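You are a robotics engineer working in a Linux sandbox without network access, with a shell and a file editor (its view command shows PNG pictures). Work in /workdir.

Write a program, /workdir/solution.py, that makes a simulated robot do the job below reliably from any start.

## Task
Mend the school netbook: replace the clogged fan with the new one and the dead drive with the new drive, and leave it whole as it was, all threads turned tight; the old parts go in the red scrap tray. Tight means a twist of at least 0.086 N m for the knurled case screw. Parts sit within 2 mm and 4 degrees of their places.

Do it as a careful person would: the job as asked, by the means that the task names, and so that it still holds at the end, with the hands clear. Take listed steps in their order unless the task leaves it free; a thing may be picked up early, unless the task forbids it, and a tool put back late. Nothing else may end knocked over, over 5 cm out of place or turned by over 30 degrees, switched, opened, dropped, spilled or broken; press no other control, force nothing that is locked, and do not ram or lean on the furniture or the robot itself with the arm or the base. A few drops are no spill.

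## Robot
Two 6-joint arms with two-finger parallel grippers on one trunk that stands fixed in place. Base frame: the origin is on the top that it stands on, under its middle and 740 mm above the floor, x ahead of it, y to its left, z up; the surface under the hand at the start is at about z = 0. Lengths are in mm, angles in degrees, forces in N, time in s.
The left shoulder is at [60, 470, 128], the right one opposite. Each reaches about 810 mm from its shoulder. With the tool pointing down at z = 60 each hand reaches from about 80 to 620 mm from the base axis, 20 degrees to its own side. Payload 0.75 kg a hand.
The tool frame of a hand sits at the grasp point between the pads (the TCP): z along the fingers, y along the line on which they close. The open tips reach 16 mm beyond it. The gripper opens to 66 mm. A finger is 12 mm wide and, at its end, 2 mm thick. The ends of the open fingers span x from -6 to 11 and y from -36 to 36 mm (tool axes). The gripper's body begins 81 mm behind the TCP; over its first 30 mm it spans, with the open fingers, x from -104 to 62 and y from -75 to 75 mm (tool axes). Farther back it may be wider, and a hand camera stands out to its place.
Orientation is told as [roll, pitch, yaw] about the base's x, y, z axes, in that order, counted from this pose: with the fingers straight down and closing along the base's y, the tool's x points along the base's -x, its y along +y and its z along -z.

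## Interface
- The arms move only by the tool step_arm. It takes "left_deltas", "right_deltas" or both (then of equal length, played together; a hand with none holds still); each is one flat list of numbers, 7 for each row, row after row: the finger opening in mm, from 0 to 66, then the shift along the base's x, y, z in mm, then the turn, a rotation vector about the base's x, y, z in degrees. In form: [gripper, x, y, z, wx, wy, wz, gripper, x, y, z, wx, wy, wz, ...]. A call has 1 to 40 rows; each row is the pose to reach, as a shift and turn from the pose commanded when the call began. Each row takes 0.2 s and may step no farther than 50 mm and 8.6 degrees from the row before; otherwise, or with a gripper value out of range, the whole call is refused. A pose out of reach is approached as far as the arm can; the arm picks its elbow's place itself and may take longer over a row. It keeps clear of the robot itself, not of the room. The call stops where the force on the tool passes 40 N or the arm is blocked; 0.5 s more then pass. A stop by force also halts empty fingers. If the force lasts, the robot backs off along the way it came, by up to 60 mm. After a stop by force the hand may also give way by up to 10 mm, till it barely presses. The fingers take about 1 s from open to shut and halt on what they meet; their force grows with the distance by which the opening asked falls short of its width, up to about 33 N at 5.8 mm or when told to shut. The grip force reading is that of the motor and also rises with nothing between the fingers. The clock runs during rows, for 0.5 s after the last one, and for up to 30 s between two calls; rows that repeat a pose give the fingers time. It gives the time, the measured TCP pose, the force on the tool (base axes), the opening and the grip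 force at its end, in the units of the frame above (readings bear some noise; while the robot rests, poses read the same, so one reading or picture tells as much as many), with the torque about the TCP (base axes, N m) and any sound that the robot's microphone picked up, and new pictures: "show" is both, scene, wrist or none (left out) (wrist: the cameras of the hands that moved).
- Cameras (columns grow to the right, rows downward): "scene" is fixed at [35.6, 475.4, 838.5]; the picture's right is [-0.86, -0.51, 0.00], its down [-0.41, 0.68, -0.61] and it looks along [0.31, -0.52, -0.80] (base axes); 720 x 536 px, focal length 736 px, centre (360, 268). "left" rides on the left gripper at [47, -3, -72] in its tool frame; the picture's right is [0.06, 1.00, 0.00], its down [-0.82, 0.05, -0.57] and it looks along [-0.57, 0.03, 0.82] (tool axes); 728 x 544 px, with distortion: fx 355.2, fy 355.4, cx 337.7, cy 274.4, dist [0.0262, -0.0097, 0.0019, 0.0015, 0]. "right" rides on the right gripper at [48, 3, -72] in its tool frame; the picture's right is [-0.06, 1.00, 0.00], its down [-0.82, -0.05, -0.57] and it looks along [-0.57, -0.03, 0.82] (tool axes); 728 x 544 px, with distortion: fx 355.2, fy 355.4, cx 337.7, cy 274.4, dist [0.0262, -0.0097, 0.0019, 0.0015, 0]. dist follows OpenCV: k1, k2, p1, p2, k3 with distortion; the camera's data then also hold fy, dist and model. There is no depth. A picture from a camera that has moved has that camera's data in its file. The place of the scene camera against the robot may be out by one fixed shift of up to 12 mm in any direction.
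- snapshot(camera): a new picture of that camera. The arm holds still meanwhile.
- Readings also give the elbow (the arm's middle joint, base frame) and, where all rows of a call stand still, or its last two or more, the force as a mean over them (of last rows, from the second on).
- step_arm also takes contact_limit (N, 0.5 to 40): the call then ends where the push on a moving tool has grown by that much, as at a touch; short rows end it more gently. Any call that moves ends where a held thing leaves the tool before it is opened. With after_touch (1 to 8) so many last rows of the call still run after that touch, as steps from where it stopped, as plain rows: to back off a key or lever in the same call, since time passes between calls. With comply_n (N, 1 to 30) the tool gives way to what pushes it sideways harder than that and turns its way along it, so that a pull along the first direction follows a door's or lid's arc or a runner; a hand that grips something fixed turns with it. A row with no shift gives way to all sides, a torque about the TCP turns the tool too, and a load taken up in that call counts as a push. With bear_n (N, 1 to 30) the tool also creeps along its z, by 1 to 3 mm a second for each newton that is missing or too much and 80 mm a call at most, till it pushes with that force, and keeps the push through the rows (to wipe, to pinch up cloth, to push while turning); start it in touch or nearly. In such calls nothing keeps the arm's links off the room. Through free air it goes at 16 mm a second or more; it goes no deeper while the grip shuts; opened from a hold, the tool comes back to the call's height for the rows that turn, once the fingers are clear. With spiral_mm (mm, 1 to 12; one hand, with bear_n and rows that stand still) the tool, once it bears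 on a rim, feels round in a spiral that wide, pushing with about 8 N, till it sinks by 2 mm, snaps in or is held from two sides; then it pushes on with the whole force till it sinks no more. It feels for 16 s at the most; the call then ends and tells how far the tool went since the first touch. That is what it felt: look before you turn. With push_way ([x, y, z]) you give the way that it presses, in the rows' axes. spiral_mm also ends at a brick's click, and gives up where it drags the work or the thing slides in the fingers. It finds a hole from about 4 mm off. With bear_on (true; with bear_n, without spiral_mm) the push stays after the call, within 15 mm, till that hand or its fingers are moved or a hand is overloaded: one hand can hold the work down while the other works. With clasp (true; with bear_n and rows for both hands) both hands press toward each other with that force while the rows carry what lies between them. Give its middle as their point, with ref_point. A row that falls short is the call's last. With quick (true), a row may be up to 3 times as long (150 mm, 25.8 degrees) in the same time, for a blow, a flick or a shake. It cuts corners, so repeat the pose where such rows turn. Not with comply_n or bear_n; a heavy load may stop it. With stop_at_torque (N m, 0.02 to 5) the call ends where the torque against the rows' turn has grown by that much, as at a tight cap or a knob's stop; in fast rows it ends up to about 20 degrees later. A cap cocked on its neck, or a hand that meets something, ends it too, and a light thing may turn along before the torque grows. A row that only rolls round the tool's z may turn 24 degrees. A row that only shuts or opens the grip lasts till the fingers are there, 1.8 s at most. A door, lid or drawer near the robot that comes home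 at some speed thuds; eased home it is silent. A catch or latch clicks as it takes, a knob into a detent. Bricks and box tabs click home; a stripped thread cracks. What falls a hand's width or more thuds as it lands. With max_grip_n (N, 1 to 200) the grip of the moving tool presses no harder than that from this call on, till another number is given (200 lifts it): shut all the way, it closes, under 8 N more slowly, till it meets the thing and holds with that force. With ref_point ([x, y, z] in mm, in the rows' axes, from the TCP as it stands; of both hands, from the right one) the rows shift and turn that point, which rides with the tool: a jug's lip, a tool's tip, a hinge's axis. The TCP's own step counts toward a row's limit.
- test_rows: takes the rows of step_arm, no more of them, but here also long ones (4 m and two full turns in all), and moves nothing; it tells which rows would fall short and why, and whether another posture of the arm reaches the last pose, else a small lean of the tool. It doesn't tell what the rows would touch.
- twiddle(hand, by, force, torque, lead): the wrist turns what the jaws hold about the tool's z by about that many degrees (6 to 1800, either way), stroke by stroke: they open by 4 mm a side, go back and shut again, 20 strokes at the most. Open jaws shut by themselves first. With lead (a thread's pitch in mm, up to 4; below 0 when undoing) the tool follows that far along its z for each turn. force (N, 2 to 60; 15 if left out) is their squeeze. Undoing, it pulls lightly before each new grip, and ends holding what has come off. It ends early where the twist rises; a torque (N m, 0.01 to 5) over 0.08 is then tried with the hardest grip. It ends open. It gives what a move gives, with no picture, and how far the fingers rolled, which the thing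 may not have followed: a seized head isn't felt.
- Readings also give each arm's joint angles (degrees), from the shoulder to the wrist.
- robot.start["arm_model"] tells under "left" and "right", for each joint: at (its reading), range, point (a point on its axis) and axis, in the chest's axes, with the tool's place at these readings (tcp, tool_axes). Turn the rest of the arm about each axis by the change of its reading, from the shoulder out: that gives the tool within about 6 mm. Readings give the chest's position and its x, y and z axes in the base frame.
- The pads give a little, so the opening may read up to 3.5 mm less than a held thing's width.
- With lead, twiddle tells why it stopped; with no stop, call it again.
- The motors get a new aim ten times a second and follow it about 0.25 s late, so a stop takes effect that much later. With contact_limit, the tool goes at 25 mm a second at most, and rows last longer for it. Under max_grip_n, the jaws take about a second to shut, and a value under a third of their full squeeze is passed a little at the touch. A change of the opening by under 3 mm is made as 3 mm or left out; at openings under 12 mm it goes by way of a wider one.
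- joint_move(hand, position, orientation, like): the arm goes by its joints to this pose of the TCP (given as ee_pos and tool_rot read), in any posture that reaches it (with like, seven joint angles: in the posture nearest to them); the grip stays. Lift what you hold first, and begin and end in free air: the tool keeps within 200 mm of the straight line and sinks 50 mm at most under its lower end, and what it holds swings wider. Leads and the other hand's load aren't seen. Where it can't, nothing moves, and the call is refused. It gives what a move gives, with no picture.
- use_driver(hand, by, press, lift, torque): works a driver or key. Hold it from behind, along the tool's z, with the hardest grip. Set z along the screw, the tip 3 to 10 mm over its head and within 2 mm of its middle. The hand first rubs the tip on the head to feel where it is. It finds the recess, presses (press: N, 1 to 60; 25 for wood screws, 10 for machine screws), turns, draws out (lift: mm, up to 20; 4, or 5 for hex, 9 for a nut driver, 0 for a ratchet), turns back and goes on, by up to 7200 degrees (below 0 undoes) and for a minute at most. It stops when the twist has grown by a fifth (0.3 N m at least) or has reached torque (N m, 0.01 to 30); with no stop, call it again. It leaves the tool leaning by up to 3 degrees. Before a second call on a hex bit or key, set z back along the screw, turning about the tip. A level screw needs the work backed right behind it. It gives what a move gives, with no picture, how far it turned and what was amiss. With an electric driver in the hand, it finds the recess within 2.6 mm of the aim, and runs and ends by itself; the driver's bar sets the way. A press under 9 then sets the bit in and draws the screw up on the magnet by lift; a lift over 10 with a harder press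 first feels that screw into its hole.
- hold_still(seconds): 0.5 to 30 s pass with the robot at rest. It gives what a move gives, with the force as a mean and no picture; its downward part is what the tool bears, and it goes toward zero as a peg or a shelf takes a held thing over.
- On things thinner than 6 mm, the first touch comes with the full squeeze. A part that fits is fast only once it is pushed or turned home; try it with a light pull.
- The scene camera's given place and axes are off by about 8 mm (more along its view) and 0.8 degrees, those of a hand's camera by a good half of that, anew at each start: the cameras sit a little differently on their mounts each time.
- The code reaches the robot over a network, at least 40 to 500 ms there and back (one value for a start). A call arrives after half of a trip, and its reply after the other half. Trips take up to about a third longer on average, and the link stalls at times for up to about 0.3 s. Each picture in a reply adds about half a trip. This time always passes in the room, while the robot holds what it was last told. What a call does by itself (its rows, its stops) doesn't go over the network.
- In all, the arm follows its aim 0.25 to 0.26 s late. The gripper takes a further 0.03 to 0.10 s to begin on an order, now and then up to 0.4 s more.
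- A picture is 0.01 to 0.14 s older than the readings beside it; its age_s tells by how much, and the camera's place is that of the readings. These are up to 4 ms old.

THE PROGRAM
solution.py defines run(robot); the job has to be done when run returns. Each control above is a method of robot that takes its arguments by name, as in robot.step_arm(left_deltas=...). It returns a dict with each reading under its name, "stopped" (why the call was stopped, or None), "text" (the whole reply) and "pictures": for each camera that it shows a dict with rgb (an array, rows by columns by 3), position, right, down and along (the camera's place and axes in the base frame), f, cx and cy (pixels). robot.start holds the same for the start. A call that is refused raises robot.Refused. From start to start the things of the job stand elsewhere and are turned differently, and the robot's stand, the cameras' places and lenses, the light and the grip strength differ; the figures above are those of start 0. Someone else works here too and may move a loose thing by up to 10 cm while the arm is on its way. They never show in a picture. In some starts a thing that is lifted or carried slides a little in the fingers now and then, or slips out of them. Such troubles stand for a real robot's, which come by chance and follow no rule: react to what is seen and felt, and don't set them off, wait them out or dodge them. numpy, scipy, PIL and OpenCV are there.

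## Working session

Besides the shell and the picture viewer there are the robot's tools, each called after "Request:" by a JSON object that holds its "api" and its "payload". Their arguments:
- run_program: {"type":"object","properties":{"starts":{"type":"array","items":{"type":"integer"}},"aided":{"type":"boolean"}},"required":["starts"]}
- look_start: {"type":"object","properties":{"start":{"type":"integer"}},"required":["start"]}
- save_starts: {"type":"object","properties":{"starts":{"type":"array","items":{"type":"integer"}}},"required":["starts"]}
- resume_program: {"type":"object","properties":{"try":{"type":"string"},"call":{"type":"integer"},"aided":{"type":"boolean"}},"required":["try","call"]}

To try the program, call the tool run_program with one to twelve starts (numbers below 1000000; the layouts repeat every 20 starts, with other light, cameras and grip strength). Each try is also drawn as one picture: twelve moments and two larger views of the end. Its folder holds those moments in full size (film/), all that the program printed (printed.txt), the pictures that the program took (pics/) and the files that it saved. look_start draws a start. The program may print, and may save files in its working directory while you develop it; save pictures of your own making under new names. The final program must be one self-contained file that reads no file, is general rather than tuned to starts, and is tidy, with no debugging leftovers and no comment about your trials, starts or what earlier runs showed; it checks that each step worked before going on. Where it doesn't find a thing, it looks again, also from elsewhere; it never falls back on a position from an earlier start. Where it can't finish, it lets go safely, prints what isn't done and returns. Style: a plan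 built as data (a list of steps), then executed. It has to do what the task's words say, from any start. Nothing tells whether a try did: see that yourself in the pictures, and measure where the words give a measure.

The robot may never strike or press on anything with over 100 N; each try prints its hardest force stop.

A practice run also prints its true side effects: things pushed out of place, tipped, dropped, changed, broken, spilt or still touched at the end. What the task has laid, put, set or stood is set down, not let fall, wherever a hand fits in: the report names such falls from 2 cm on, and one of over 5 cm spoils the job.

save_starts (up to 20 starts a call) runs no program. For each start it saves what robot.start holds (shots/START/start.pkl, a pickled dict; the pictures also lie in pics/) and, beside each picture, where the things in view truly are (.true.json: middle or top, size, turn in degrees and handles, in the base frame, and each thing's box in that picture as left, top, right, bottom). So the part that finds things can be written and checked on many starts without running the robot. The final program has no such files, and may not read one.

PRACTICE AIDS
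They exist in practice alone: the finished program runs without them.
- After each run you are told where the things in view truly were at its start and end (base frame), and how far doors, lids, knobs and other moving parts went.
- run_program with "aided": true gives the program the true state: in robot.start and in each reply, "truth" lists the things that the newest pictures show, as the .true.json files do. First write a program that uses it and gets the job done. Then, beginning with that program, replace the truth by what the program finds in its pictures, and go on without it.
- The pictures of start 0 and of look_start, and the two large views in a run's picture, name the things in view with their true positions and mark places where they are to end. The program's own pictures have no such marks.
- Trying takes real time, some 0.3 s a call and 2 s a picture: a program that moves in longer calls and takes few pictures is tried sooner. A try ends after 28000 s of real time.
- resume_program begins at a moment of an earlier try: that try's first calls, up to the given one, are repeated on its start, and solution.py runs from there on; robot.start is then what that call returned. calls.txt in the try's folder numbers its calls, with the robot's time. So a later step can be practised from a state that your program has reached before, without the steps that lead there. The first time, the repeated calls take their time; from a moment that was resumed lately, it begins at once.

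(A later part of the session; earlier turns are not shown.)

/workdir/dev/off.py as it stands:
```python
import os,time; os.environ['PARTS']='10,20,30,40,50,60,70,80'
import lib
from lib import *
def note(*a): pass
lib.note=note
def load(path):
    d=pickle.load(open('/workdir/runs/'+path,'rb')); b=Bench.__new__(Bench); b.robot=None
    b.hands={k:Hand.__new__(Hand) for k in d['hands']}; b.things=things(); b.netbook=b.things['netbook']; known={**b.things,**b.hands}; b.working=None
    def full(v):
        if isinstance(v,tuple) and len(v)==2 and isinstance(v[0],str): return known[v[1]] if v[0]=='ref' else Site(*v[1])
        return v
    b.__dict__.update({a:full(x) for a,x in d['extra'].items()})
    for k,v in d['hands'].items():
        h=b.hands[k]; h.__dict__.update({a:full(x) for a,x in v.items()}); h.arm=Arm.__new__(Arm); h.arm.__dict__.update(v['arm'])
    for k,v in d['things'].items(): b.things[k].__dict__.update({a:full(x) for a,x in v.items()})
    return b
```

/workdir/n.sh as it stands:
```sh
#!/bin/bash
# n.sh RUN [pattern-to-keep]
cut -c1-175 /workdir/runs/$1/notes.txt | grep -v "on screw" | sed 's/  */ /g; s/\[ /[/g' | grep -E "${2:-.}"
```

```bash
cd /workdir; mkdir -p keep/src041 && cp src/*.py keep/src041/; cat dev/t20.py; python3 dev/t20.py 041 | cut -c1-170
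```

```text
from off import *
import glob
for run in sorted(glob.glob(f'runs/{sys.argv[1]}_start*')):
    L=pickle.load(open(run+'/log.pkl','rb')); out={'left':[],'right':[]}; last=None
    for i,(n,k,r) in enumerate(L):
        if n=='step_arm':
            h='left' if 'left_deltas' in k else 'right'; d=np.reshape(k[h+'_deltas'],(-1,7)); by=np.linalg.norm(d[:,4:],axis=1).max(); p=r[h+'_ee_pos'][:2]
            if 'stop_at_torque' in k or (d[0,0]==0 and d[-1,0]>0):
              def yaw(r): 
                T=[t for t in r.get('truth',[]) if 'screw' in t['name'] and np.hypot(*(np.array(t['centre'][:2])-p))<40]; return T[0]['yaw'] if T else np.nan
              if by<100 or r['stopped']:
                st=r['stopped'] or ''; row=st.split('row ')[1].split()[0] if 'row ' in st else '-'
                out[h].append(f"{by:.0f}:r{row} T{r[h+'_torque'][2]:.2f} y{yaw(r):.0f}" + (f">{yaw(L[i+1][2]):.0f}" if yaw(L[i+1][2])!=yaw(r) else ''))
        if 'left_ee_pos' in r: last=r
    for h in out:
        if out[h]: print(run[9:],h[0],' | '.join(out[h]))
start107 l 160:r12 T-0.24 y36 | 30:r- T-0.10 y25 | 30:r4 T-0.21 y20 | 26:r- T-0.09 y18
start107 r 160:r11 T-0.28 y47 | 30:r4 T-0.33 y41 | 26:r- T-0.15 y34
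start140 l 160:r14 T-0.16 y-10 | 30:r4 T-0.18 y-12 | 26:r- T-0.17 y-14
start140 r 160:r11 T-0.21 y53 | 30:r4 T-0.20 y36 | 26:r- T-0.12 y35
start32 l 160:r12 T-0.17 y39 | 30:r4 T-0.18 y39 | 26:r- T-0.11 y38
start32 r 160:r11 T-0.27 y47 | 30:r4 T-0.22 y44 | 26:r- T-0.17 y42
start39 l 160:r10 T-0.32 y50>51 | 30:r- T-0.14 y37 | 30:r4 T-0.23 y36 | 26:r- T-0.07 y35
start39 r 160:r12 T-0.22 y42 | 30:r4 T-0.22 y35 | 26:r- T-0.09 y34
start42 l 160:r10 T-0.21 y60 | 30:r4 T-0.25 y46 | 26:r- T-0.03 y43
start42 r 160:r12 T-0.26 y34 | 30:r4 T-0.21 y39>40 | 26:r- T-0.08 y31
start43 l 160:r11 T-0.25 y43 | 30:r4 T-0.29 y36 | 26:r- T-0.11 y31
start43 r 160:r13 T-0.27 y30>31 | 30:r- T-0.08 y18 | 30:r4 T-0.21 y15 | 26:r- T-0.10 y14
start44 l 160:r17 T-0.23 y-13 | 30:r4 T-0.20 y-26 | 26:r- T-0.12 y-27
start44 r 160:r15 T-0.23 y8 | 30:r4 T-0.26 y-1>0 | 26:r- T-0.06 y-2
start45 l 160:r11 T-0.24 y44 | 30:r5 T-0.29 y31 | 26:r- T-0.09 y27
start45 r 160:r11 T-0.10 y51>52 | 30:r4 T-0.18 y36 | 26:r- T-0.06 y33
start46 l 160:r11 T-0.28 y49 | 30:r4 T-0.35 y41 | 26:r- T-0.16 y39
start46 r 160:r11 T-0.26 y50 | 30:r4 T-0.18 y36 | 26:r- T-0.10 y34
start47 l 160:r11 T-0.29 y43 | 30:r4 T-0.25 y38 | 26:r- T-0.08 y37
start47 r 160:r11 T-0.29 y41 | 30:r4 T-0.22 y35 | 26:r- T-0.07 y34
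start49 l 160:r16 T-0.28 y-7 | 30:r4 T-0.27 y-12 | 26:r- T-0.15 y-13
start49 r 160:r12 T-0.31 y39>40 | 30:r4 T-0.33 y36 | 26:r- T-0.05 y30
start50 l 160:r12 T-0.24 y36 | 30:r4 T-0.18 y35 | 26:r- T-0.05 y34
start50 r 160:r12 T-0.22 y35 | 30:r4 T-0.21 y34 | 26:r- T-0.08 y32
```

```bash
cd /workdir && for s in 42 43; do ./n.sh 041_start$s | awk '/put the battery in call/{f=1} /check the work call/{f=0} f'; done; ./n.sh 041_start44 | awk '/lay the cover aside call/{f=1} /scrap the dead drive call/{f=0} f' | grep -v "clogged\| drag"; ./n.sh 041_start42 | grep -B4 -A5 "don't get round"
```

```text
== 16 put the battery in call 841 t=1257.0
[841] grip R30.2 battery [-228.3 -127.0 -0.7 0.1 -0.2 19.8] T[-229,-126,15]y20t0 (90, 0, (0, 0, 0)) 0.1
[862] gripped R53.6 battery [-228.1 -127.0 -0.1 0.1 -0.3 19.9] T[-228,-127,15]y20t0 [-0.4 -0.2 -0.5 -0.5 0.2 0.1] [-0.9 -0.7 -0.9 -0.5 0.4 0.0]
 drag 8.2/4 5.7/4 2.9/5 0.6/6 -0.8/4
[867] lifted R53.6 battery [-228.2 -127.2 9.7 0.1 -0.3 20.0] T[-229,-127,25]y20t0 [0.1 0.2 -0.8 -0.0 0.0 -0.1]
[868] in hand R53.6 battery [-228.5 -127.6 9.5 0.1 -0.2 19.9] T[-229,-127,25]y20t0 95 95 95 95 [-0.1 -0.4 -0.1 -0.1 0.1 0.0]
[870] in hand R53.6 battery [62.9 -2.8 57.3 -0.5 0.5 0.0] T[63,-3,72]y0t1 91 91 91 95 [-0.0 -0.0 -0.0 -0.0 0.0 0.0]
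 drag -18.7/-1 -15.8/-2 -14.4/0 -13.6/6 -12.9/12
[884] down R53.6 battery [63.4 0.7 43.4 -0.2 0.1 -0.0] T[63,1,58]y0t0 [-0.9 0.6 -11.4 0.2 -0.1 0.2]
>> put the battery in: the battery doesn't go into its bay
[887] in hand R53.6 battery [63.2 2.8 59.5 -0.1 -0.0 0.2] T[63,3,75]y0t0 90 90 90 95 [-0.0 0.0 -0.0 0.0 0.0 -0.0]
 !! [909] snap 
 drag -18.7/-11 -19.0/-13 -14.3/-8 -14.1/-2 -13.5/3 -9.4/1 -7.5/0 -7.4/5 -7.0/9 -5.5/4 -5.3/5 -5.2/5 -5.2/7 -5.1/6 -5.0/5 -0.6/6
[909] down R53.6 battery [63.8 1.4 31.1 0.2 -0.4 -0.1] T[63,1,47]y0t0 [-1.3 -0.1 0.9 -0.2 0.4 0.3]
 drag -4.3/1 -4.3/3 -4.3/5
[921] touch R0.0 [0.4 -0.5 -2.3 -0.2 0.3 -0.1]
[926] let go R65.9 battery [62.5 0.5 31.7 0.0 0.2 0.2] T[63,1,47]y0t0 [-0.1 -0.2 -0.3 0.0 0.2 0.1]
== 16 put the battery in call 719 t=1242.0
[719] grip R30.2 battery [-228.6 -123.9 -0.5 -0.1 0.1 20.1] T[-229,-123,15]y20t0 (90, 3, (0, 0, 0)) 0.2
[730] gripped R53.6 battery [-228.4 -123.9 -0.4 -0.1 0.0 20.2] T[-229,-123,15]y20t0 [-0.2 -0.7 -0.3 -0.0 -0.0 -0.1] [-0.4 -0.6 -0.2 -0.0 -0.0 -0.1]
 drag 8.1/4 7.2/8 4.0/7 1.0/7 0.3/8
[735] lifted R53.6 battery [-228.7 -123.9 8.3 -0.1 0.2 20.2] T[-229,-123,23]y20t0 [0.2 0.0 0.3 0.1 -0.1 -0.0]
[736] in hand R53.6 battery [-228.8 -123.8 8.5 0.0 0.2 20.1] T[-229,-123,24]y20t0 100 100 100 100 [-0.0 0.2 0.1 0.1 0.0 -0.1]
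[738] in hand R53.6 battery [61.6 -4.5 56.2 -0.9 0.3 0.1] T[61,-5,72]y0t1 95 95 95 100 [-0.0 0.0 0.0 0.0 0.0 -0.0]
 drag -17.1/3 -16.8/13
[742] down R53.6 battery [62.6 0.2 47.3 -0.4 0.4 -0.1] T[62,0,62]y0t0 [-0.5 -0.2 -15.3 0.4 -0.4 0.2]
>> put the battery in: the battery doesn't go into its bay
[745] in hand R53.6 battery [63.1 0.1 60.4 0.1 0.1 -0.0] T[63,0,76]y0t0 95 95 95 100 [-0.0 0.1 -0.1 0.2 0.0 -0.0]
 !! [757] snap 
 drag -18.0/-4 -16.0/-7 -12.9/-4 -12.7/1 -12.5/5 -11.7/7 -7.0/5 -5.1/5 -2.8/3 -1.8/3
[757] down R53.6 battery [62.2 -0.1 32.3 0.1 -0.0 0.1] T[62,0,48]y0t0 [-0.2 0.1 -0.3 -0.1 0.0 0.1]
 drag -5.1/-2 -4.1/0 -3.5/3 -3.6/3
[769] touch R0.0 [-0.9 -0.4 -1.6 -0.8 0.3 0.3]
[774] let go R65.9 battery [62.0 -0.5 31.5 -0.1 0.2 0.1] T[62,0,47]y0t0 [-0.1 -0.3 -0.5 -0.1 0.2 0.1]
== 6 lay the cover aside call 316 t=451.2
[316] grip R30.4 cover [-23.8 0.8 47.0 -0.0 0.0 -0.3] T[-24,1,54]y0t0 (90, 0, (0, 0, 0)) 0.1
[327] gripped R15.1 cover [-23.2 0.6 46.6 -0.1 0.0 -0.3] T[-23,1,54]y0t0 [-0.2 -0.5 0.4 0.2 0.1 -0.1] [-0.7 -1.2 0.3 0.0 0.1 -0.1]
[331] lifted R15.1 cover [-21.8 2.1 58.0 0.3 -0.3 -0.2] T[-22,3,65]y0t0 [-1.4 -1.4 -2.4 -0.4 0.3 -0.1]
[332] in hand R15.1 cover [-22.0 2.5 57.9 0.4 -0.3 -0.1] T[-22,3,65]y0t0 94 97 94 105 [-0.2 0.4 0.2 0.2 0.0 0.1]
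 no fix #51
[334] in hand R15.1 cover [-68.3 -266.9 24.9 -0.4 0.3 0.2] T[-69,-266,32]y0t1 93 94 93 105 [-0.0 0.0 -0.0 0.0 0.0 0.0]
[337] down R15.1 cover [-69.3 -265.9 11.8 -0.1 0.1 -0.3] T[-70,-266,19]y0t0 [1.3 0.9 0.2 0.1 -0.1 0.3]
 no fix #52
[341] let go R36.1 cover [-69.5 -265.9 11.9 0.0 -0.1 -0.2] T[-70,-266,19]y0t0 [-1.5 -0.9 -0.1 0.0 -0.1 -0.2]
[362] tray L48.8 tray [45.0 259.8 12.1 0.1 -0.1 -0.0] T[45,260,23]y0t0
== 8 fit the new fan call 371 t=531.2
[371] grip R36.1 new fan [65.0 -200.0 20.0 0.0 0.0 0.0] T[65,-200,25]y0t0 (90, 0, (0, 0, 0)) 0.1
 MOVED [379] new fan [414.0, -246.0, 25.0] -81.0 -> [418.0, -247.0, 35.0] -81.0 44
>> fit the new fan: the new fan isn't where it was
[383] found R66.0 new fan [71.9 -200.4 20.0 -0.2 -0.3 3.4] T[71,-200,25]y3t0
[385] sighted R66.0 new fan [71.6 -200.3 20.9 1.2 -0.8 3.5] T[71,-200,25]y3t0
[387] sighted R66.0 new fan [71.8 -200.4 21.1 -0.1 0.1 3.4] T[71,-200,25]y3t0
[387] grip R66.0 new fan [71.8 -200.4 21.1 -0.1 0.1 3.4] T[71,-200,25]y3t0 (90, 0, (0, 0, 0)) 0.1
[397] gripped R48.8 new fan [71.3 -200.5 20.4 -0.2 0.2 3.3] T[71,-200,25]y3t0 [0.5 -0.3 0.0 -0.1 -0.1 -0.0] [0.5 -0.6 0.1 -0.2 -0.1 -0.0]
[401] lifted R48.8 new fan [71.0 -201.1 30.4 -0.3 0.3 3.4] T[71,-201,35]y3t0 [0.3 0.5 -0.9 0.1 -0.1 -0.1]
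[402] in hand R48.8 new fan [70.8 -201.1 30.3 -0.3 0.3 3.4] T[71,-201,35]y3t0 93 93 93 93 [-0.1 -0.0 -0.0 0.0 -0.0 0.0]
[404] in hand R48.8 new fan [-26.6 51.1 52.5 -0.3 0.4 -0.3] T[-27,51,57]y0t0 93 93 93 93 [0.0 -0.0 0.0 -0.0 -0.0 0.0]
[426] down R48.8 new fan [-25.2 51.2 36.2 0.3 -0.1 -0.2] T[-25,51,41]y0t0 [0.0 -0.5 -0.2 -0.3 0.1 0.1]
[430] let go R57.8 new fan [-25.2 51.0 35.9 -0.2 0.1 -0.2] T[-25,51,41]y0t0 [-0.1 0.5 -0.1 -0.2 0.1 -0.0]
[290] down L16.5 left screw [-90.3 244.4 14.5 -0.2 0.3 -0.2] T[-90,245,24]y147t0 [0.4 0.7 0.3 0.2 -0.3 0.2]
[294] let go L30.5 left screw [-90.1 245.0 15.2 0.0 -0.2 0.0] T[-90,245,24]y147t0 [-0.2 -0.1 0.4 0.0 -0.2 0.0]
== 5 stand the right screw in a holder call 294 t=419.7
[294] grip L30.5 right screw [-66.9 -102.5 46.8 0.0 0.0 -0.0] T[-68,-102,56]y145t0 (90, 24, (0, 0, 0)) 2.3
>> stand the right screw in a holder: the fingers don't get round the right screw
[319] grip L30.5 right screw [-67.3 -102.5 46.7 0.0 0.0 -0.0] T[-68,-102,56]y145t0 (90, 24, (0, 0, 0)) 2.3
[340] gripped L16.4 right screw [-67.9 -102.5 46.6 0.0 -0.1 -0.2] T[-68,-102,56]y145t0 [0.6 -0.1 -0.1 -0.2 -0.1 0.2] [0.5 -0.0 -0.4 -0.2 0.0 0.1]
 drag -0.7/-3
[342] lifted L16.4 right screw [-67.9 -101.1 59.6 -0.4 -0.2 14.5] T[-68,-100,69]y160t0 [-0.3 -0.3 -0.7 0.3 0.1 -0.3]
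[343] in hand L16.4 right screw [-67.8 -101.2 59.5 -0.4 -0.1 14.5] T[-68,-100,69]y160t0 25 25 25 25 [0.2 0.0 -0.2 0.0 0.0 -0.0]
```

```bash
cd /workdir && ls && wc -l src/*.py && cat mk.sh
```

```text
dev
keep
mk.sh
n.sh
pics
runs
shots
solution.py
src
src_old1
start0
v
   99 src/10_geom.py
  239 src/20_vision.py
   50 src/30_model.py
  345 src/40_arm.py
  241 src/50_things.py
  196 src/60_bench.py
  633 src/70_handling.py
   92 src/80_plan.py
 1895 total
#!/bin/bash
cd /workdir; cat src/*.py dev/h.py $1 > solution.py; python3 -c "import ast;ast.parse(open('solution.py').read())"
```

```bash
cd /workdir && cat src/10_geom.py src/20_vision.py src/30_model.py
```

```text
import itertools
from collections import namedtuple
from operator import itemgetter

import cv2
import numpy as np
from scipy.ndimage import gaussian_filter1d, maximum_filter1d
from scipy.spatial.transform import Rotation

# ---------------------------------------------------------------- geometry
# Poses are 4x4 matrices in mm. A twist is [shift in mm, rotation vector in degrees].

DOWN = np.diag([-1.0, 1.0, -1.0])


def turn(vector):
    return Rotation.from_rotvec(np.radians(np.asarray(vector, float))).as_matrix()


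def turn_vector(matrix):
    return np.degrees(Rotation.from_matrix(matrix).as_rotvec())


def pose(position=(0, 0, 0), matrix=None):
    result = np.eye(4)
    result[:3, 3] = position
    if matrix is not None:
        result[:3, :3] = matrix
    return result


def flat(x, y, z=0.0, yaw=0.0):
    return pose((x, y, z), turn((0, 0, yaw)))


def inv(a):
    return pose(-a[:3, :3].T @ a[:3, 3], a[:3, :3].T)


def moved(a, points):
    return np.asarray(points, float) @ a[:3, :3].T + a[:3, 3]


def from_twist(twist):
    return pose(twist[:3], turn(twist[3:]))


def to_twist(a):
    return np.r_[a[:3, 3], turn_vector(a[:3, :3])]


def difference(a, b):
    """Shift and turn that take pose b to pose a."""
    return np.r_[a[:3, 3] - b[:3, 3], turn_vector(a[:3, :3] @ b[:3, :3].T)]


def shifted(a, x=0.0, y=0.0, z=0.0):
    return pose((x, y, z)) @ a


def heading(a):
    return np.degrees(np.arctan2(a[1, 0], a[0, 0]))


def tilt(a):
    return np.degrees(np.arccos(np.clip(a[2, 2], -1, 1)))


def wrap(angle, period=360.0):
    return (angle + period / 2) % period - period / 2


def skew(v):
    return np.array([[0, -v[2], v[1]], [v[2], 0, -v[0]], [-v[1], v[0], 0.0]])


def adjoint(a):
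    """Carries a twist from the frame a into the frame in which a is given."""
    result = np.zeros((6, 6))
    result[:3, :3] = result[3:, 3:] = a[:3, :3]
    result[:3, 3:] = skew(a[:3, 3]) @ a[:3, :3] * np.pi / 180
    return result


def cloud(bodies, spacing):
    """Points all through some boxes, each given by its bounds."""
    grids = [np.meshgrid(*[np.linspace(a, b, 2 + int((b - a) / spacing)) for a, b in np.reshape(body, (3, 2))])
             for body in bodies]
    return np.vstack([np.reshape(grid, (3, -1)).T for grid in grids])


def spread(shift, angle, frame=None):
    """Covariance of a twist with these standard deviations in the given frame."""
    cov = np.diag(np.r_[np.broadcast_to(shift, 3), np.broadcast_to(angle, 3)].astype(float) ** 2)
    return cov if frame is None else carried(cov, frame)


def carried(cov, frame):
    return adjoint(frame) @ cov @ adjoint(frame).T


# ---------------------------------------------------------------- fitting outlines to pictures
# An outline is an array with a row for each sample: point, tangent, kind, slack in mm.
# Seen from above, what the kind names lies on the left of the tangent.

LIGHT, DARK, KNURL, BLUE, RED, GROOVE, STRIPE, ANY = range(8)


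def line(a, b, kind, slack=0.1, step=3.0):
    a, b = np.array(a, float), np.array(b, float)
    length = np.linalg.norm(b - a)
    count = max(1, int(length / step))
    rows = np.empty((count, 8))
    rows[:, :3] = a + np.outer((np.arange(count) + 0.5) / count, b - a)
    rows[:, 3:] = [*(b - a) / length, kind, slack]
    return rows


def box(x0, x1, y0, y1, z, kind, slack=0.1, step=3.0, corner=1.0, sides="nrfl"):
    """A level rectangle with the kind inside; its sides are near, right, far and left."""
    ends = {"n": ((x0, y1 - corner), (x0, y0 + corner)), "r": ((x0 + corner, y0), (x1 - corner, y0)),
            "f": ((x1, y0 + corner), (x1, y1 - corner)), "l": ((x1 - corner, y1), (x0 + corner, y1))}
    return np.vstack([line((*ends[s][0], z), (*ends[s][1], z), kind, slack, step) for s in sides])


def ring(x, y, z, radius, kind, slack=0.1, count=20):
    angle = np.arange(count) * 2 * np.pi / count
    c, s, one = np.cos(angle), np.sin(angle), np.ones(count)
    return np.c_[x + radius * c, y + radius * s, z * one, -s, c, 0 * one, kind * one, slack * one]


def placed(a, outline):
    return np.c_[moved(a, outline[:, :3]), outline[:, 3:6] @ a[:3, :3].T, outline[:, 6:]]


class View:
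    """One picture, with its lens and a mask of what hides the work."""

    def __init__(self, picture):
        self.rgb = np.asarray(picture["rgb"])[..., :3]
        self.focal = np.array([picture["f"], picture.get("fy", picture["f"])], float)
        self.centre = np.array([picture["cx"], picture["cy"]], float) - 0.5
        self.dist = np.array(picture.get("dist", np.zeros(5)), float)
        self.told = pose(picture["position"], Rotation.from_matrix(
            np.c_[picture["right"], picture["down"], picture["along"]]).as_matrix())
        self.smooth = cv2.GaussianBlur(self.rgb.astype(np.float32), (0, 0), 0.6)
        self.hidden = np.zeros(self.rgb.shape[:2], np.uint8)

    def project(self, points):
        xy = points[..., :2] / np.maximum(points[..., 2:], 1.0)
        xy = np.clip(xy, -1.8, 1.8)
        x, y = xy[..., 0], xy[..., 1]
        k1, k2, p1, p2, k3 = self.dist
        r2 = x * x + y * y
        radial = 1 + r2 * (k1 + r2 * (k2 + r2 * k3))
        bent = np.stack([x * radial + 2 * p1 * x * y + p2 * (r2 + 2 * x * x),
                         y * radial + p1 * (r2 + 2 * y * y) + 2 * p2 * x * y], -1)
        return bent * self.focal + self.centre

    def rays(self, pixels):
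        matrix = np.array([[self.focal[0], 0, self.centre[0]], [0, self.focal[1], self.centre[1]], [0, 0, 1]])
        xy = cv2.undistortPoints(np.asarray(pixels, float).reshape(-1, 1, 2), matrix, self.dist)[:, 0]
        return np.c_[xy, np.ones(len(xy))]

    def sample(self, pixels, image=None):
        pixels = pixels.astype(np.float32)
        return cv2.remap(self.smooth if image is None else image, pixels[..., 0], pixels[..., 1],
                         cv2.INTER_LINEAR, borderMode=cv2.BORDER_REPLICATE)

    def clear(self, pixels):
        rows, cols = self.hidden.shape
        u, v = np.rint(pixels[..., 0]).astype(int), np.rint(pixels[..., 1]).astype(int)
        inside = (u > 1) & (u < cols - 2) & (v > 1) & (v < rows - 2)
        return inside & (self.hidden[np.clip(v, 0, rows - 1), np.clip(u, 0, cols - 1)] == 0)

    def plan(self, camera, xs, ys, z):
        """The level plane at height z, resampled on a grid; and where it is seen."""
        grid = np.stack(np.meshgrid(xs, ys, [z], indexing="ij"), -1)[:, :, 0]
        local = moved(inv(camera), grid)
        pixels = self.project(local)
        return self.sample(pixels), self.clear(pixels) & (local[..., 2] > 10)


def across(view, outline, at):
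    """Where the samples show, their left-hand normals, and how these pixels move with a twist."""
    points = outline[:, :3]
    local = moved(at, points)
    pixels = view.project(local)
    slope = np.stack([(view.project(local + 0.05 * axis) - pixels) / 0.05 for axis in at[:3, :3].T], -1)
    tangent = np.einsum("nij,nj->ni", slope, outline[:, 3:6])
    tangent /= np.linalg.norm(tangent, axis=1, keepdims=True) + 1e-9
    normal = np.c_[tangent[:, 1], -tangent[:, 0]]
    shift = np.einsum("ni,nij->nj", normal, slope)
    usable = (local[:, 2] > 15) & (np.abs(local[:, :2]).max(1) < 1.3 * local[:, 2]) & view.clear(pixels)
    return pixels, normal, np.c_[shift, np.cross(points, shift) * np.pi / 180], usable


def paled(rgb):
    """Brightness in which the blue board counts as a light ground."""
    return rgb.mean(-1) + 1.2 * np.maximum(rgb[..., 2] - rgb[..., 0], 0)


def responses(view, kinds, pixels, normal, reach):
    """How much each spot along each normal looks like the sample's kind of edge, and its weight in linear light."""
    pad = 5
    offsets = np.arange(-reach - pad, reach + pad + 1)
    spots = pixels[:, None] + offsets[None, :, None] * normal[:, None]
    along = np.c_[normal[:, 1], -normal[:, 0]][:, None]
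    rgb = sum(view.sample(spots + k * along) for k in (-2, -1, 0, 1, 2)) / 5
    grey = rgb.mean(-1)
    level = gaussian_filter1d(grey, 2.5, axis=1) + 25
    red, green, blue = rgb.transpose(2, 0, 1)
    channel = np.select([kinds[:, None] == k for k in (DARK, KNURL, BLUE, RED)],
                        [-grey, -paled(rgb), blue - red, 0.7 * (red - green)], grey)
    result = gaussian_filter1d(channel, 0.8, axis=1, order=1) / level
    bend = gaussian_filter1d(grey, 1.1, axis=1, order=2) / level
    slope = gaussian_filter1d(grey, 1.1, axis=1, order=1) / level
    result[kinds == GROOVE] = (2 * bend - 0.7 * np.abs(slope))[kinds == GROOVE]
    result[kinds == STRIPE] = (-4 * bend - 1.4 * np.abs(slope))[kinds == STRIPE]
    result[kinds == ANY] = np.abs(result[kinds == ANY])
    clear = maximum_filter1d((~view.clear(spots)).astype(np.uint8), 5, axis=1) == 0
    level *= (gaussian_filter1d(grey, 0.8, axis=1) / 100 + 0.1) ** np.where(kinds <= DARK, 0.55, 0)[:, None]
    return np.where(clear, result, 0)[:, pad:-pad], clear[:, pad:-pad], level[:, pad:-pad]


def search(view, outline, at, cov, rng):
    """The twist, within the given spread, that lays the outline on the most edges."""
    pixels, normal, jacobian, usable = across(view, outline, at)
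    usable = np.flatnonzero(usable)
    if len(usable) < 6:
        return np.zeros(6)
    usable = usable[np.linspace(0, len(usable) - 1, min(len(usable), 260)).astype(int)]
    root = np.linalg.cholesky(cov + 1e-9 * np.eye(6))
    moves = jacobian[usable] @ root
    width = np.median(np.linalg.norm(moves, axis=1))
    reach = int(np.clip(3.5 * width + 4, 6, 110))
    strength, clear, _ = responses(view, outline[usable, 6], pixels[usable], normal[usable], reach)
    peaks = np.where(strength >= maximum_filter1d(strength, 3, axis=1), np.clip(strength / 0.06, 0, 1), 0)
    offsets = np.arange(-reach, reach + 1)
    distance2 = (offsets[:, None] - offsets[None]) ** 2.0
    index = np.arange(len(usable))
    guesses, blur = rng.standard_normal((2500, 6)) * 1.1, max(width / 3, 1.2)
    guesses[0] = 0
    scale = np.linalg.inv(np.eye(6) + moves.T @ moves / len(usable) / blur ** 2)
    while True:
        field = (peaks[:, None, :] * np.exp(-distance2 / (2 * blur ** 2)).astype(np.float32)).max(-1)
        field = np.where(clear, field, 0.3)
        landed = np.clip(np.rint(guesses @ moves.T).astype(int) + reach, 0, 2 * reach)
        score = field[index, landed].mean(1) - 0.004 * (guesses ** 2).sum(1)
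        best = guesses[np.argsort(-score)[:40]]
        if blur <= 1.2:
            return root @ best[0]
        blur = max(blur * 0.7, 1.19)
        scale = np.linalg.inv(4 * np.eye(6) + 6 * moves.T @ moves / len(usable) / blur ** 2)
        guesses = np.vstack([best, np.repeat(best, 40, 0)
                             + rng.standard_normal((1600, 6)) @ np.linalg.cholesky(scale).T])


def matches(view, outline, at, reach):
    """Offsets of the nearest fitting edges, their Jacobians and deviations; and how many could show."""
    pixels, normal, jacobian, usable = across(view, outline, at)
    index = np.flatnonzero(usable)
    if not len(index):
        return index, np.zeros(0), np.zeros((0, 6)), np.zeros(0), 0
    strength, clear, level = responses(view, outline[index, 6], pixels[index], normal[index], reach + 1)
    before, here, after = strength[:, :-2], strength[:, 1:-1], strength[:, 2:]
    offsets = np.arange(-reach, reach + 1)
    peak = (here >= before) & (here > after) & (here > 0.018) & clear[:, :-2] & clear[:, 2:]
    best = np.argmax(peak * np.sqrt(np.abs(here)) * np.exp(-0.5 * (offsets / (0.6 * reach)) ** 2), axis=1)
    rows = np.arange(len(index))
    a, b, c = (np.log(np.maximum(strength * level, 0.05))[rows, best + k] for k in range(3))
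    found = peak[rows, best]
    offset = offsets[best] + np.clip(0.5 * (a - c) / np.minimum(a - 2 * b + c, -1e-9), -1.2, 1.2)
    per_mm = np.linalg.norm(jacobian[index, :3], axis=1)
    deviation = np.sqrt(0.25 ** 2 + (0.012 / np.maximum(here[rows, best], 0.01)) ** 2 + (outline[index, 7] * per_mm) ** 2)
    return index[found], offset[found], jacobian[index[found]], deviation[found], int(clear[:, reach + 1].sum())


class Fit:
    """An outline laid on a picture: its pose in the camera's frame, and how well it is known."""

    def __init__(self, view, outline, guess, cov):
        rng = np.random.default_rng(0)
        self.at, self.samples = guess, len(outline)
        for share in (1.0, 0.09):
            self.at = self.at @ from_twist(search(view, outline, self.at, cov * share, rng))
        prior = np.linalg.inv(cov + 1e-9 * np.eye(6))
        for reach in (6, 4, 3, 3):
            index, offset, jacobian, deviation, self.shown = matches(view, outline, self.at, reach)
            step, away = np.zeros(6), to_twist(inv(guess) @ self.at)
            for soften in (reach / 2, reach / 3, 1, 1):
                misfit = (offset - jacobian @ step) / deviation
                weight = 1 / (1 + (misfit / (1.5 * soften)) ** 2) ** 2 / deviation ** 2 / 5
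                self.information = jacobian.T @ (weight[:, None] * jacobian)
                step = np.linalg.solve(self.information + prior, jacobian.T @ (weight * offset) - prior @ away)
            self.at = self.at @ from_twist(step)
        self.agreeing = index[np.abs(offset - jacobian @ step) < 2.5 * deviation]
        self.share = len(self.agreeing) / max(self.shown, 1)

    def merit(self):
        return len(self.agreeing) * self.share


def candidates(view, camera, outline, centre, radius, lies, count=5, cell=2.0):
    """The poses around a centre, each turned as one of the lies, at which the outline meets the most edges."""
    outline = outline[~np.isin(outline[:, 6], (GROOVE, STRIPE))]
    outline = outline[np.linspace(0, len(outline) - 1, min(len(outline), 110)).astype(int)]
    top = np.array([0, 0, np.median(outline[:, 2])])
    sight = centre + top - camera[:3, 3]
    flatten = np.array([[1, 0, -sight[0] / sight[2]], [0, 1, -sight[1] / sight[2]]])
    shapes = [((outline[:, :3] - top) @ (flatten @ lie).T / cell, outline[:, 3:6] @ (flatten @ lie).T) for lie in lies]
    border, half = int(np.abs([points for points, _ in shapes]).max()) + 2, int(radius / cell)
    steps = np.arange(-half - border, half + border + 1) * cell
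    rgb, seen = view.plan(camera, centre[0] + steps, centre[1] + steps, centre[2] + top[2])
    seen = cv2.erode(seen.astype(np.uint8), np.ones((5, 5), np.uint8))
    red, green, blue = cv2.GaussianBlur(rgb, (0, 0), 1.0).transpose(2, 0, 1)
    grey = (red + green + blue) / 3
    slopes = {}
    for kind, channel in ((LIGHT, grey), (DARK, -grey), (ANY, grey), (BLUE, blue - red), (RED, red - green)):
        slope = np.array(np.gradient(channel)) / (grey + 25)
        slopes[kind] = slope * seen / (np.hypot(*slope) + 0.04)
    size, found = 2 * half + 1, []
    for lie, (points, tangents) in zip(lies, shapes):
        score = np.zeros((size, size), np.float32)
        tangents = tangents / (np.linalg.norm(tangents, axis=1, keepdims=True) + 1e-9)
        for (i, j), (tx, ty), kind in zip(border + np.rint(points).astype(int), tangents.tolist(), outline[:, 6]):
            along_x, along_y = slopes[int(kind)][:, i:i + size, j:j + size]
            response = tx * along_y - ty * along_x
            score += np.abs(response) - 0.2 if kind == ANY else response
        for _ in range(2):
            i, j = np.unravel_index(np.argmax(score), score.shape)
            found.append((-score[i, j], pose(centre + top + ((i - half) * cell, (j - half) * cell, 0), lie) @ pose(-top)))
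            score[max(i - 6, 0):i + 7, max(j - 6, 0):j + 7] = -np.inf
    best = []
    for _, at in sorted(found, key=itemgetter(0)):
        if len(best) < count and all(np.abs(difference(at, other)).max() > 12 for other in best):
            best.append(at)
    return best


# ---------------------------------------------------------------- the gripper as its camera sees it

TIP = 15.2


def finger_edges(width, side):
    """Near edge, tip and far edge of one finger's silhouette, as functions of the tool's z."""
    def near(z):
        return np.array([9.26 + 0.208 * (11 - z), side * (width / 2 + 3.79 + 0.43 * (11 - z)), z])

    def far(z):
        return np.array([-2.8 - 0.362 * (11 - z), side * (width / 2 + 0.31 + 0.1 * (11 - z)), z])

    def tip(x):
        return np.array([x, side * (width / 2 - 0.07), TIP])
    return near, tip, far


def finger_outline(width):
    rows = []
    for side in (-1, 1):
        near, tip, far = finger_edges(width, side)
        for a, b, step in ((near(-17), near(10), 1.5), (tip(7), tip(0), 0.5), (far(10), far(-40), 2.0)):
            rows.append(line(a, b, DARK, 0.02, step) if side > 0 else line(b, a, DARK, 0.02, step))
    return np.vstack(rows)


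def finger_mask(view, tool, width):
    mask = np.zeros_like(view.hidden)
    for side in (-1, 1):
        near, tip, far = finger_edges(width, side)
        out = np.array([0, side * 90.0, 0])
        corners = np.array([near(-31) + out, near(-31), near(TIP), tip(8.4), tip(-1.3), far(-75), far(-75) + out])
        rim = np.vstack([np.linspace(a, b, 12) for a, b in zip(corners, np.roll(corners, -1, 0))])
        polygon = np.rint(view.project(moved(tool, rim))).astype(np.int32)
        cv2.fillPoly(mask, [polygon], 1)
        cv2.polylines(mask, [polygon], True, 1, 5)
    return mask


def behind(eye, points, frame, bounds):
    """Which points a box, given by its bounds in a frame, hides from the eye."""
    eye, points = moved(inv(frame), eye), moved(inv(frame), points)
    way = points - eye
    way = np.where(np.abs(way) < 1e-6, 1e-6, way)
    hits = (np.reshape(bounds, (3, 2)).T[:, None] - eye) / way
    enter, leave = hits.min(0).max(1), hits.max(0).min(1)
    return (enter < leave) & (leave > 0) & (enter < 1 - 0.3 / np.linalg.norm(way, axis=1))
```

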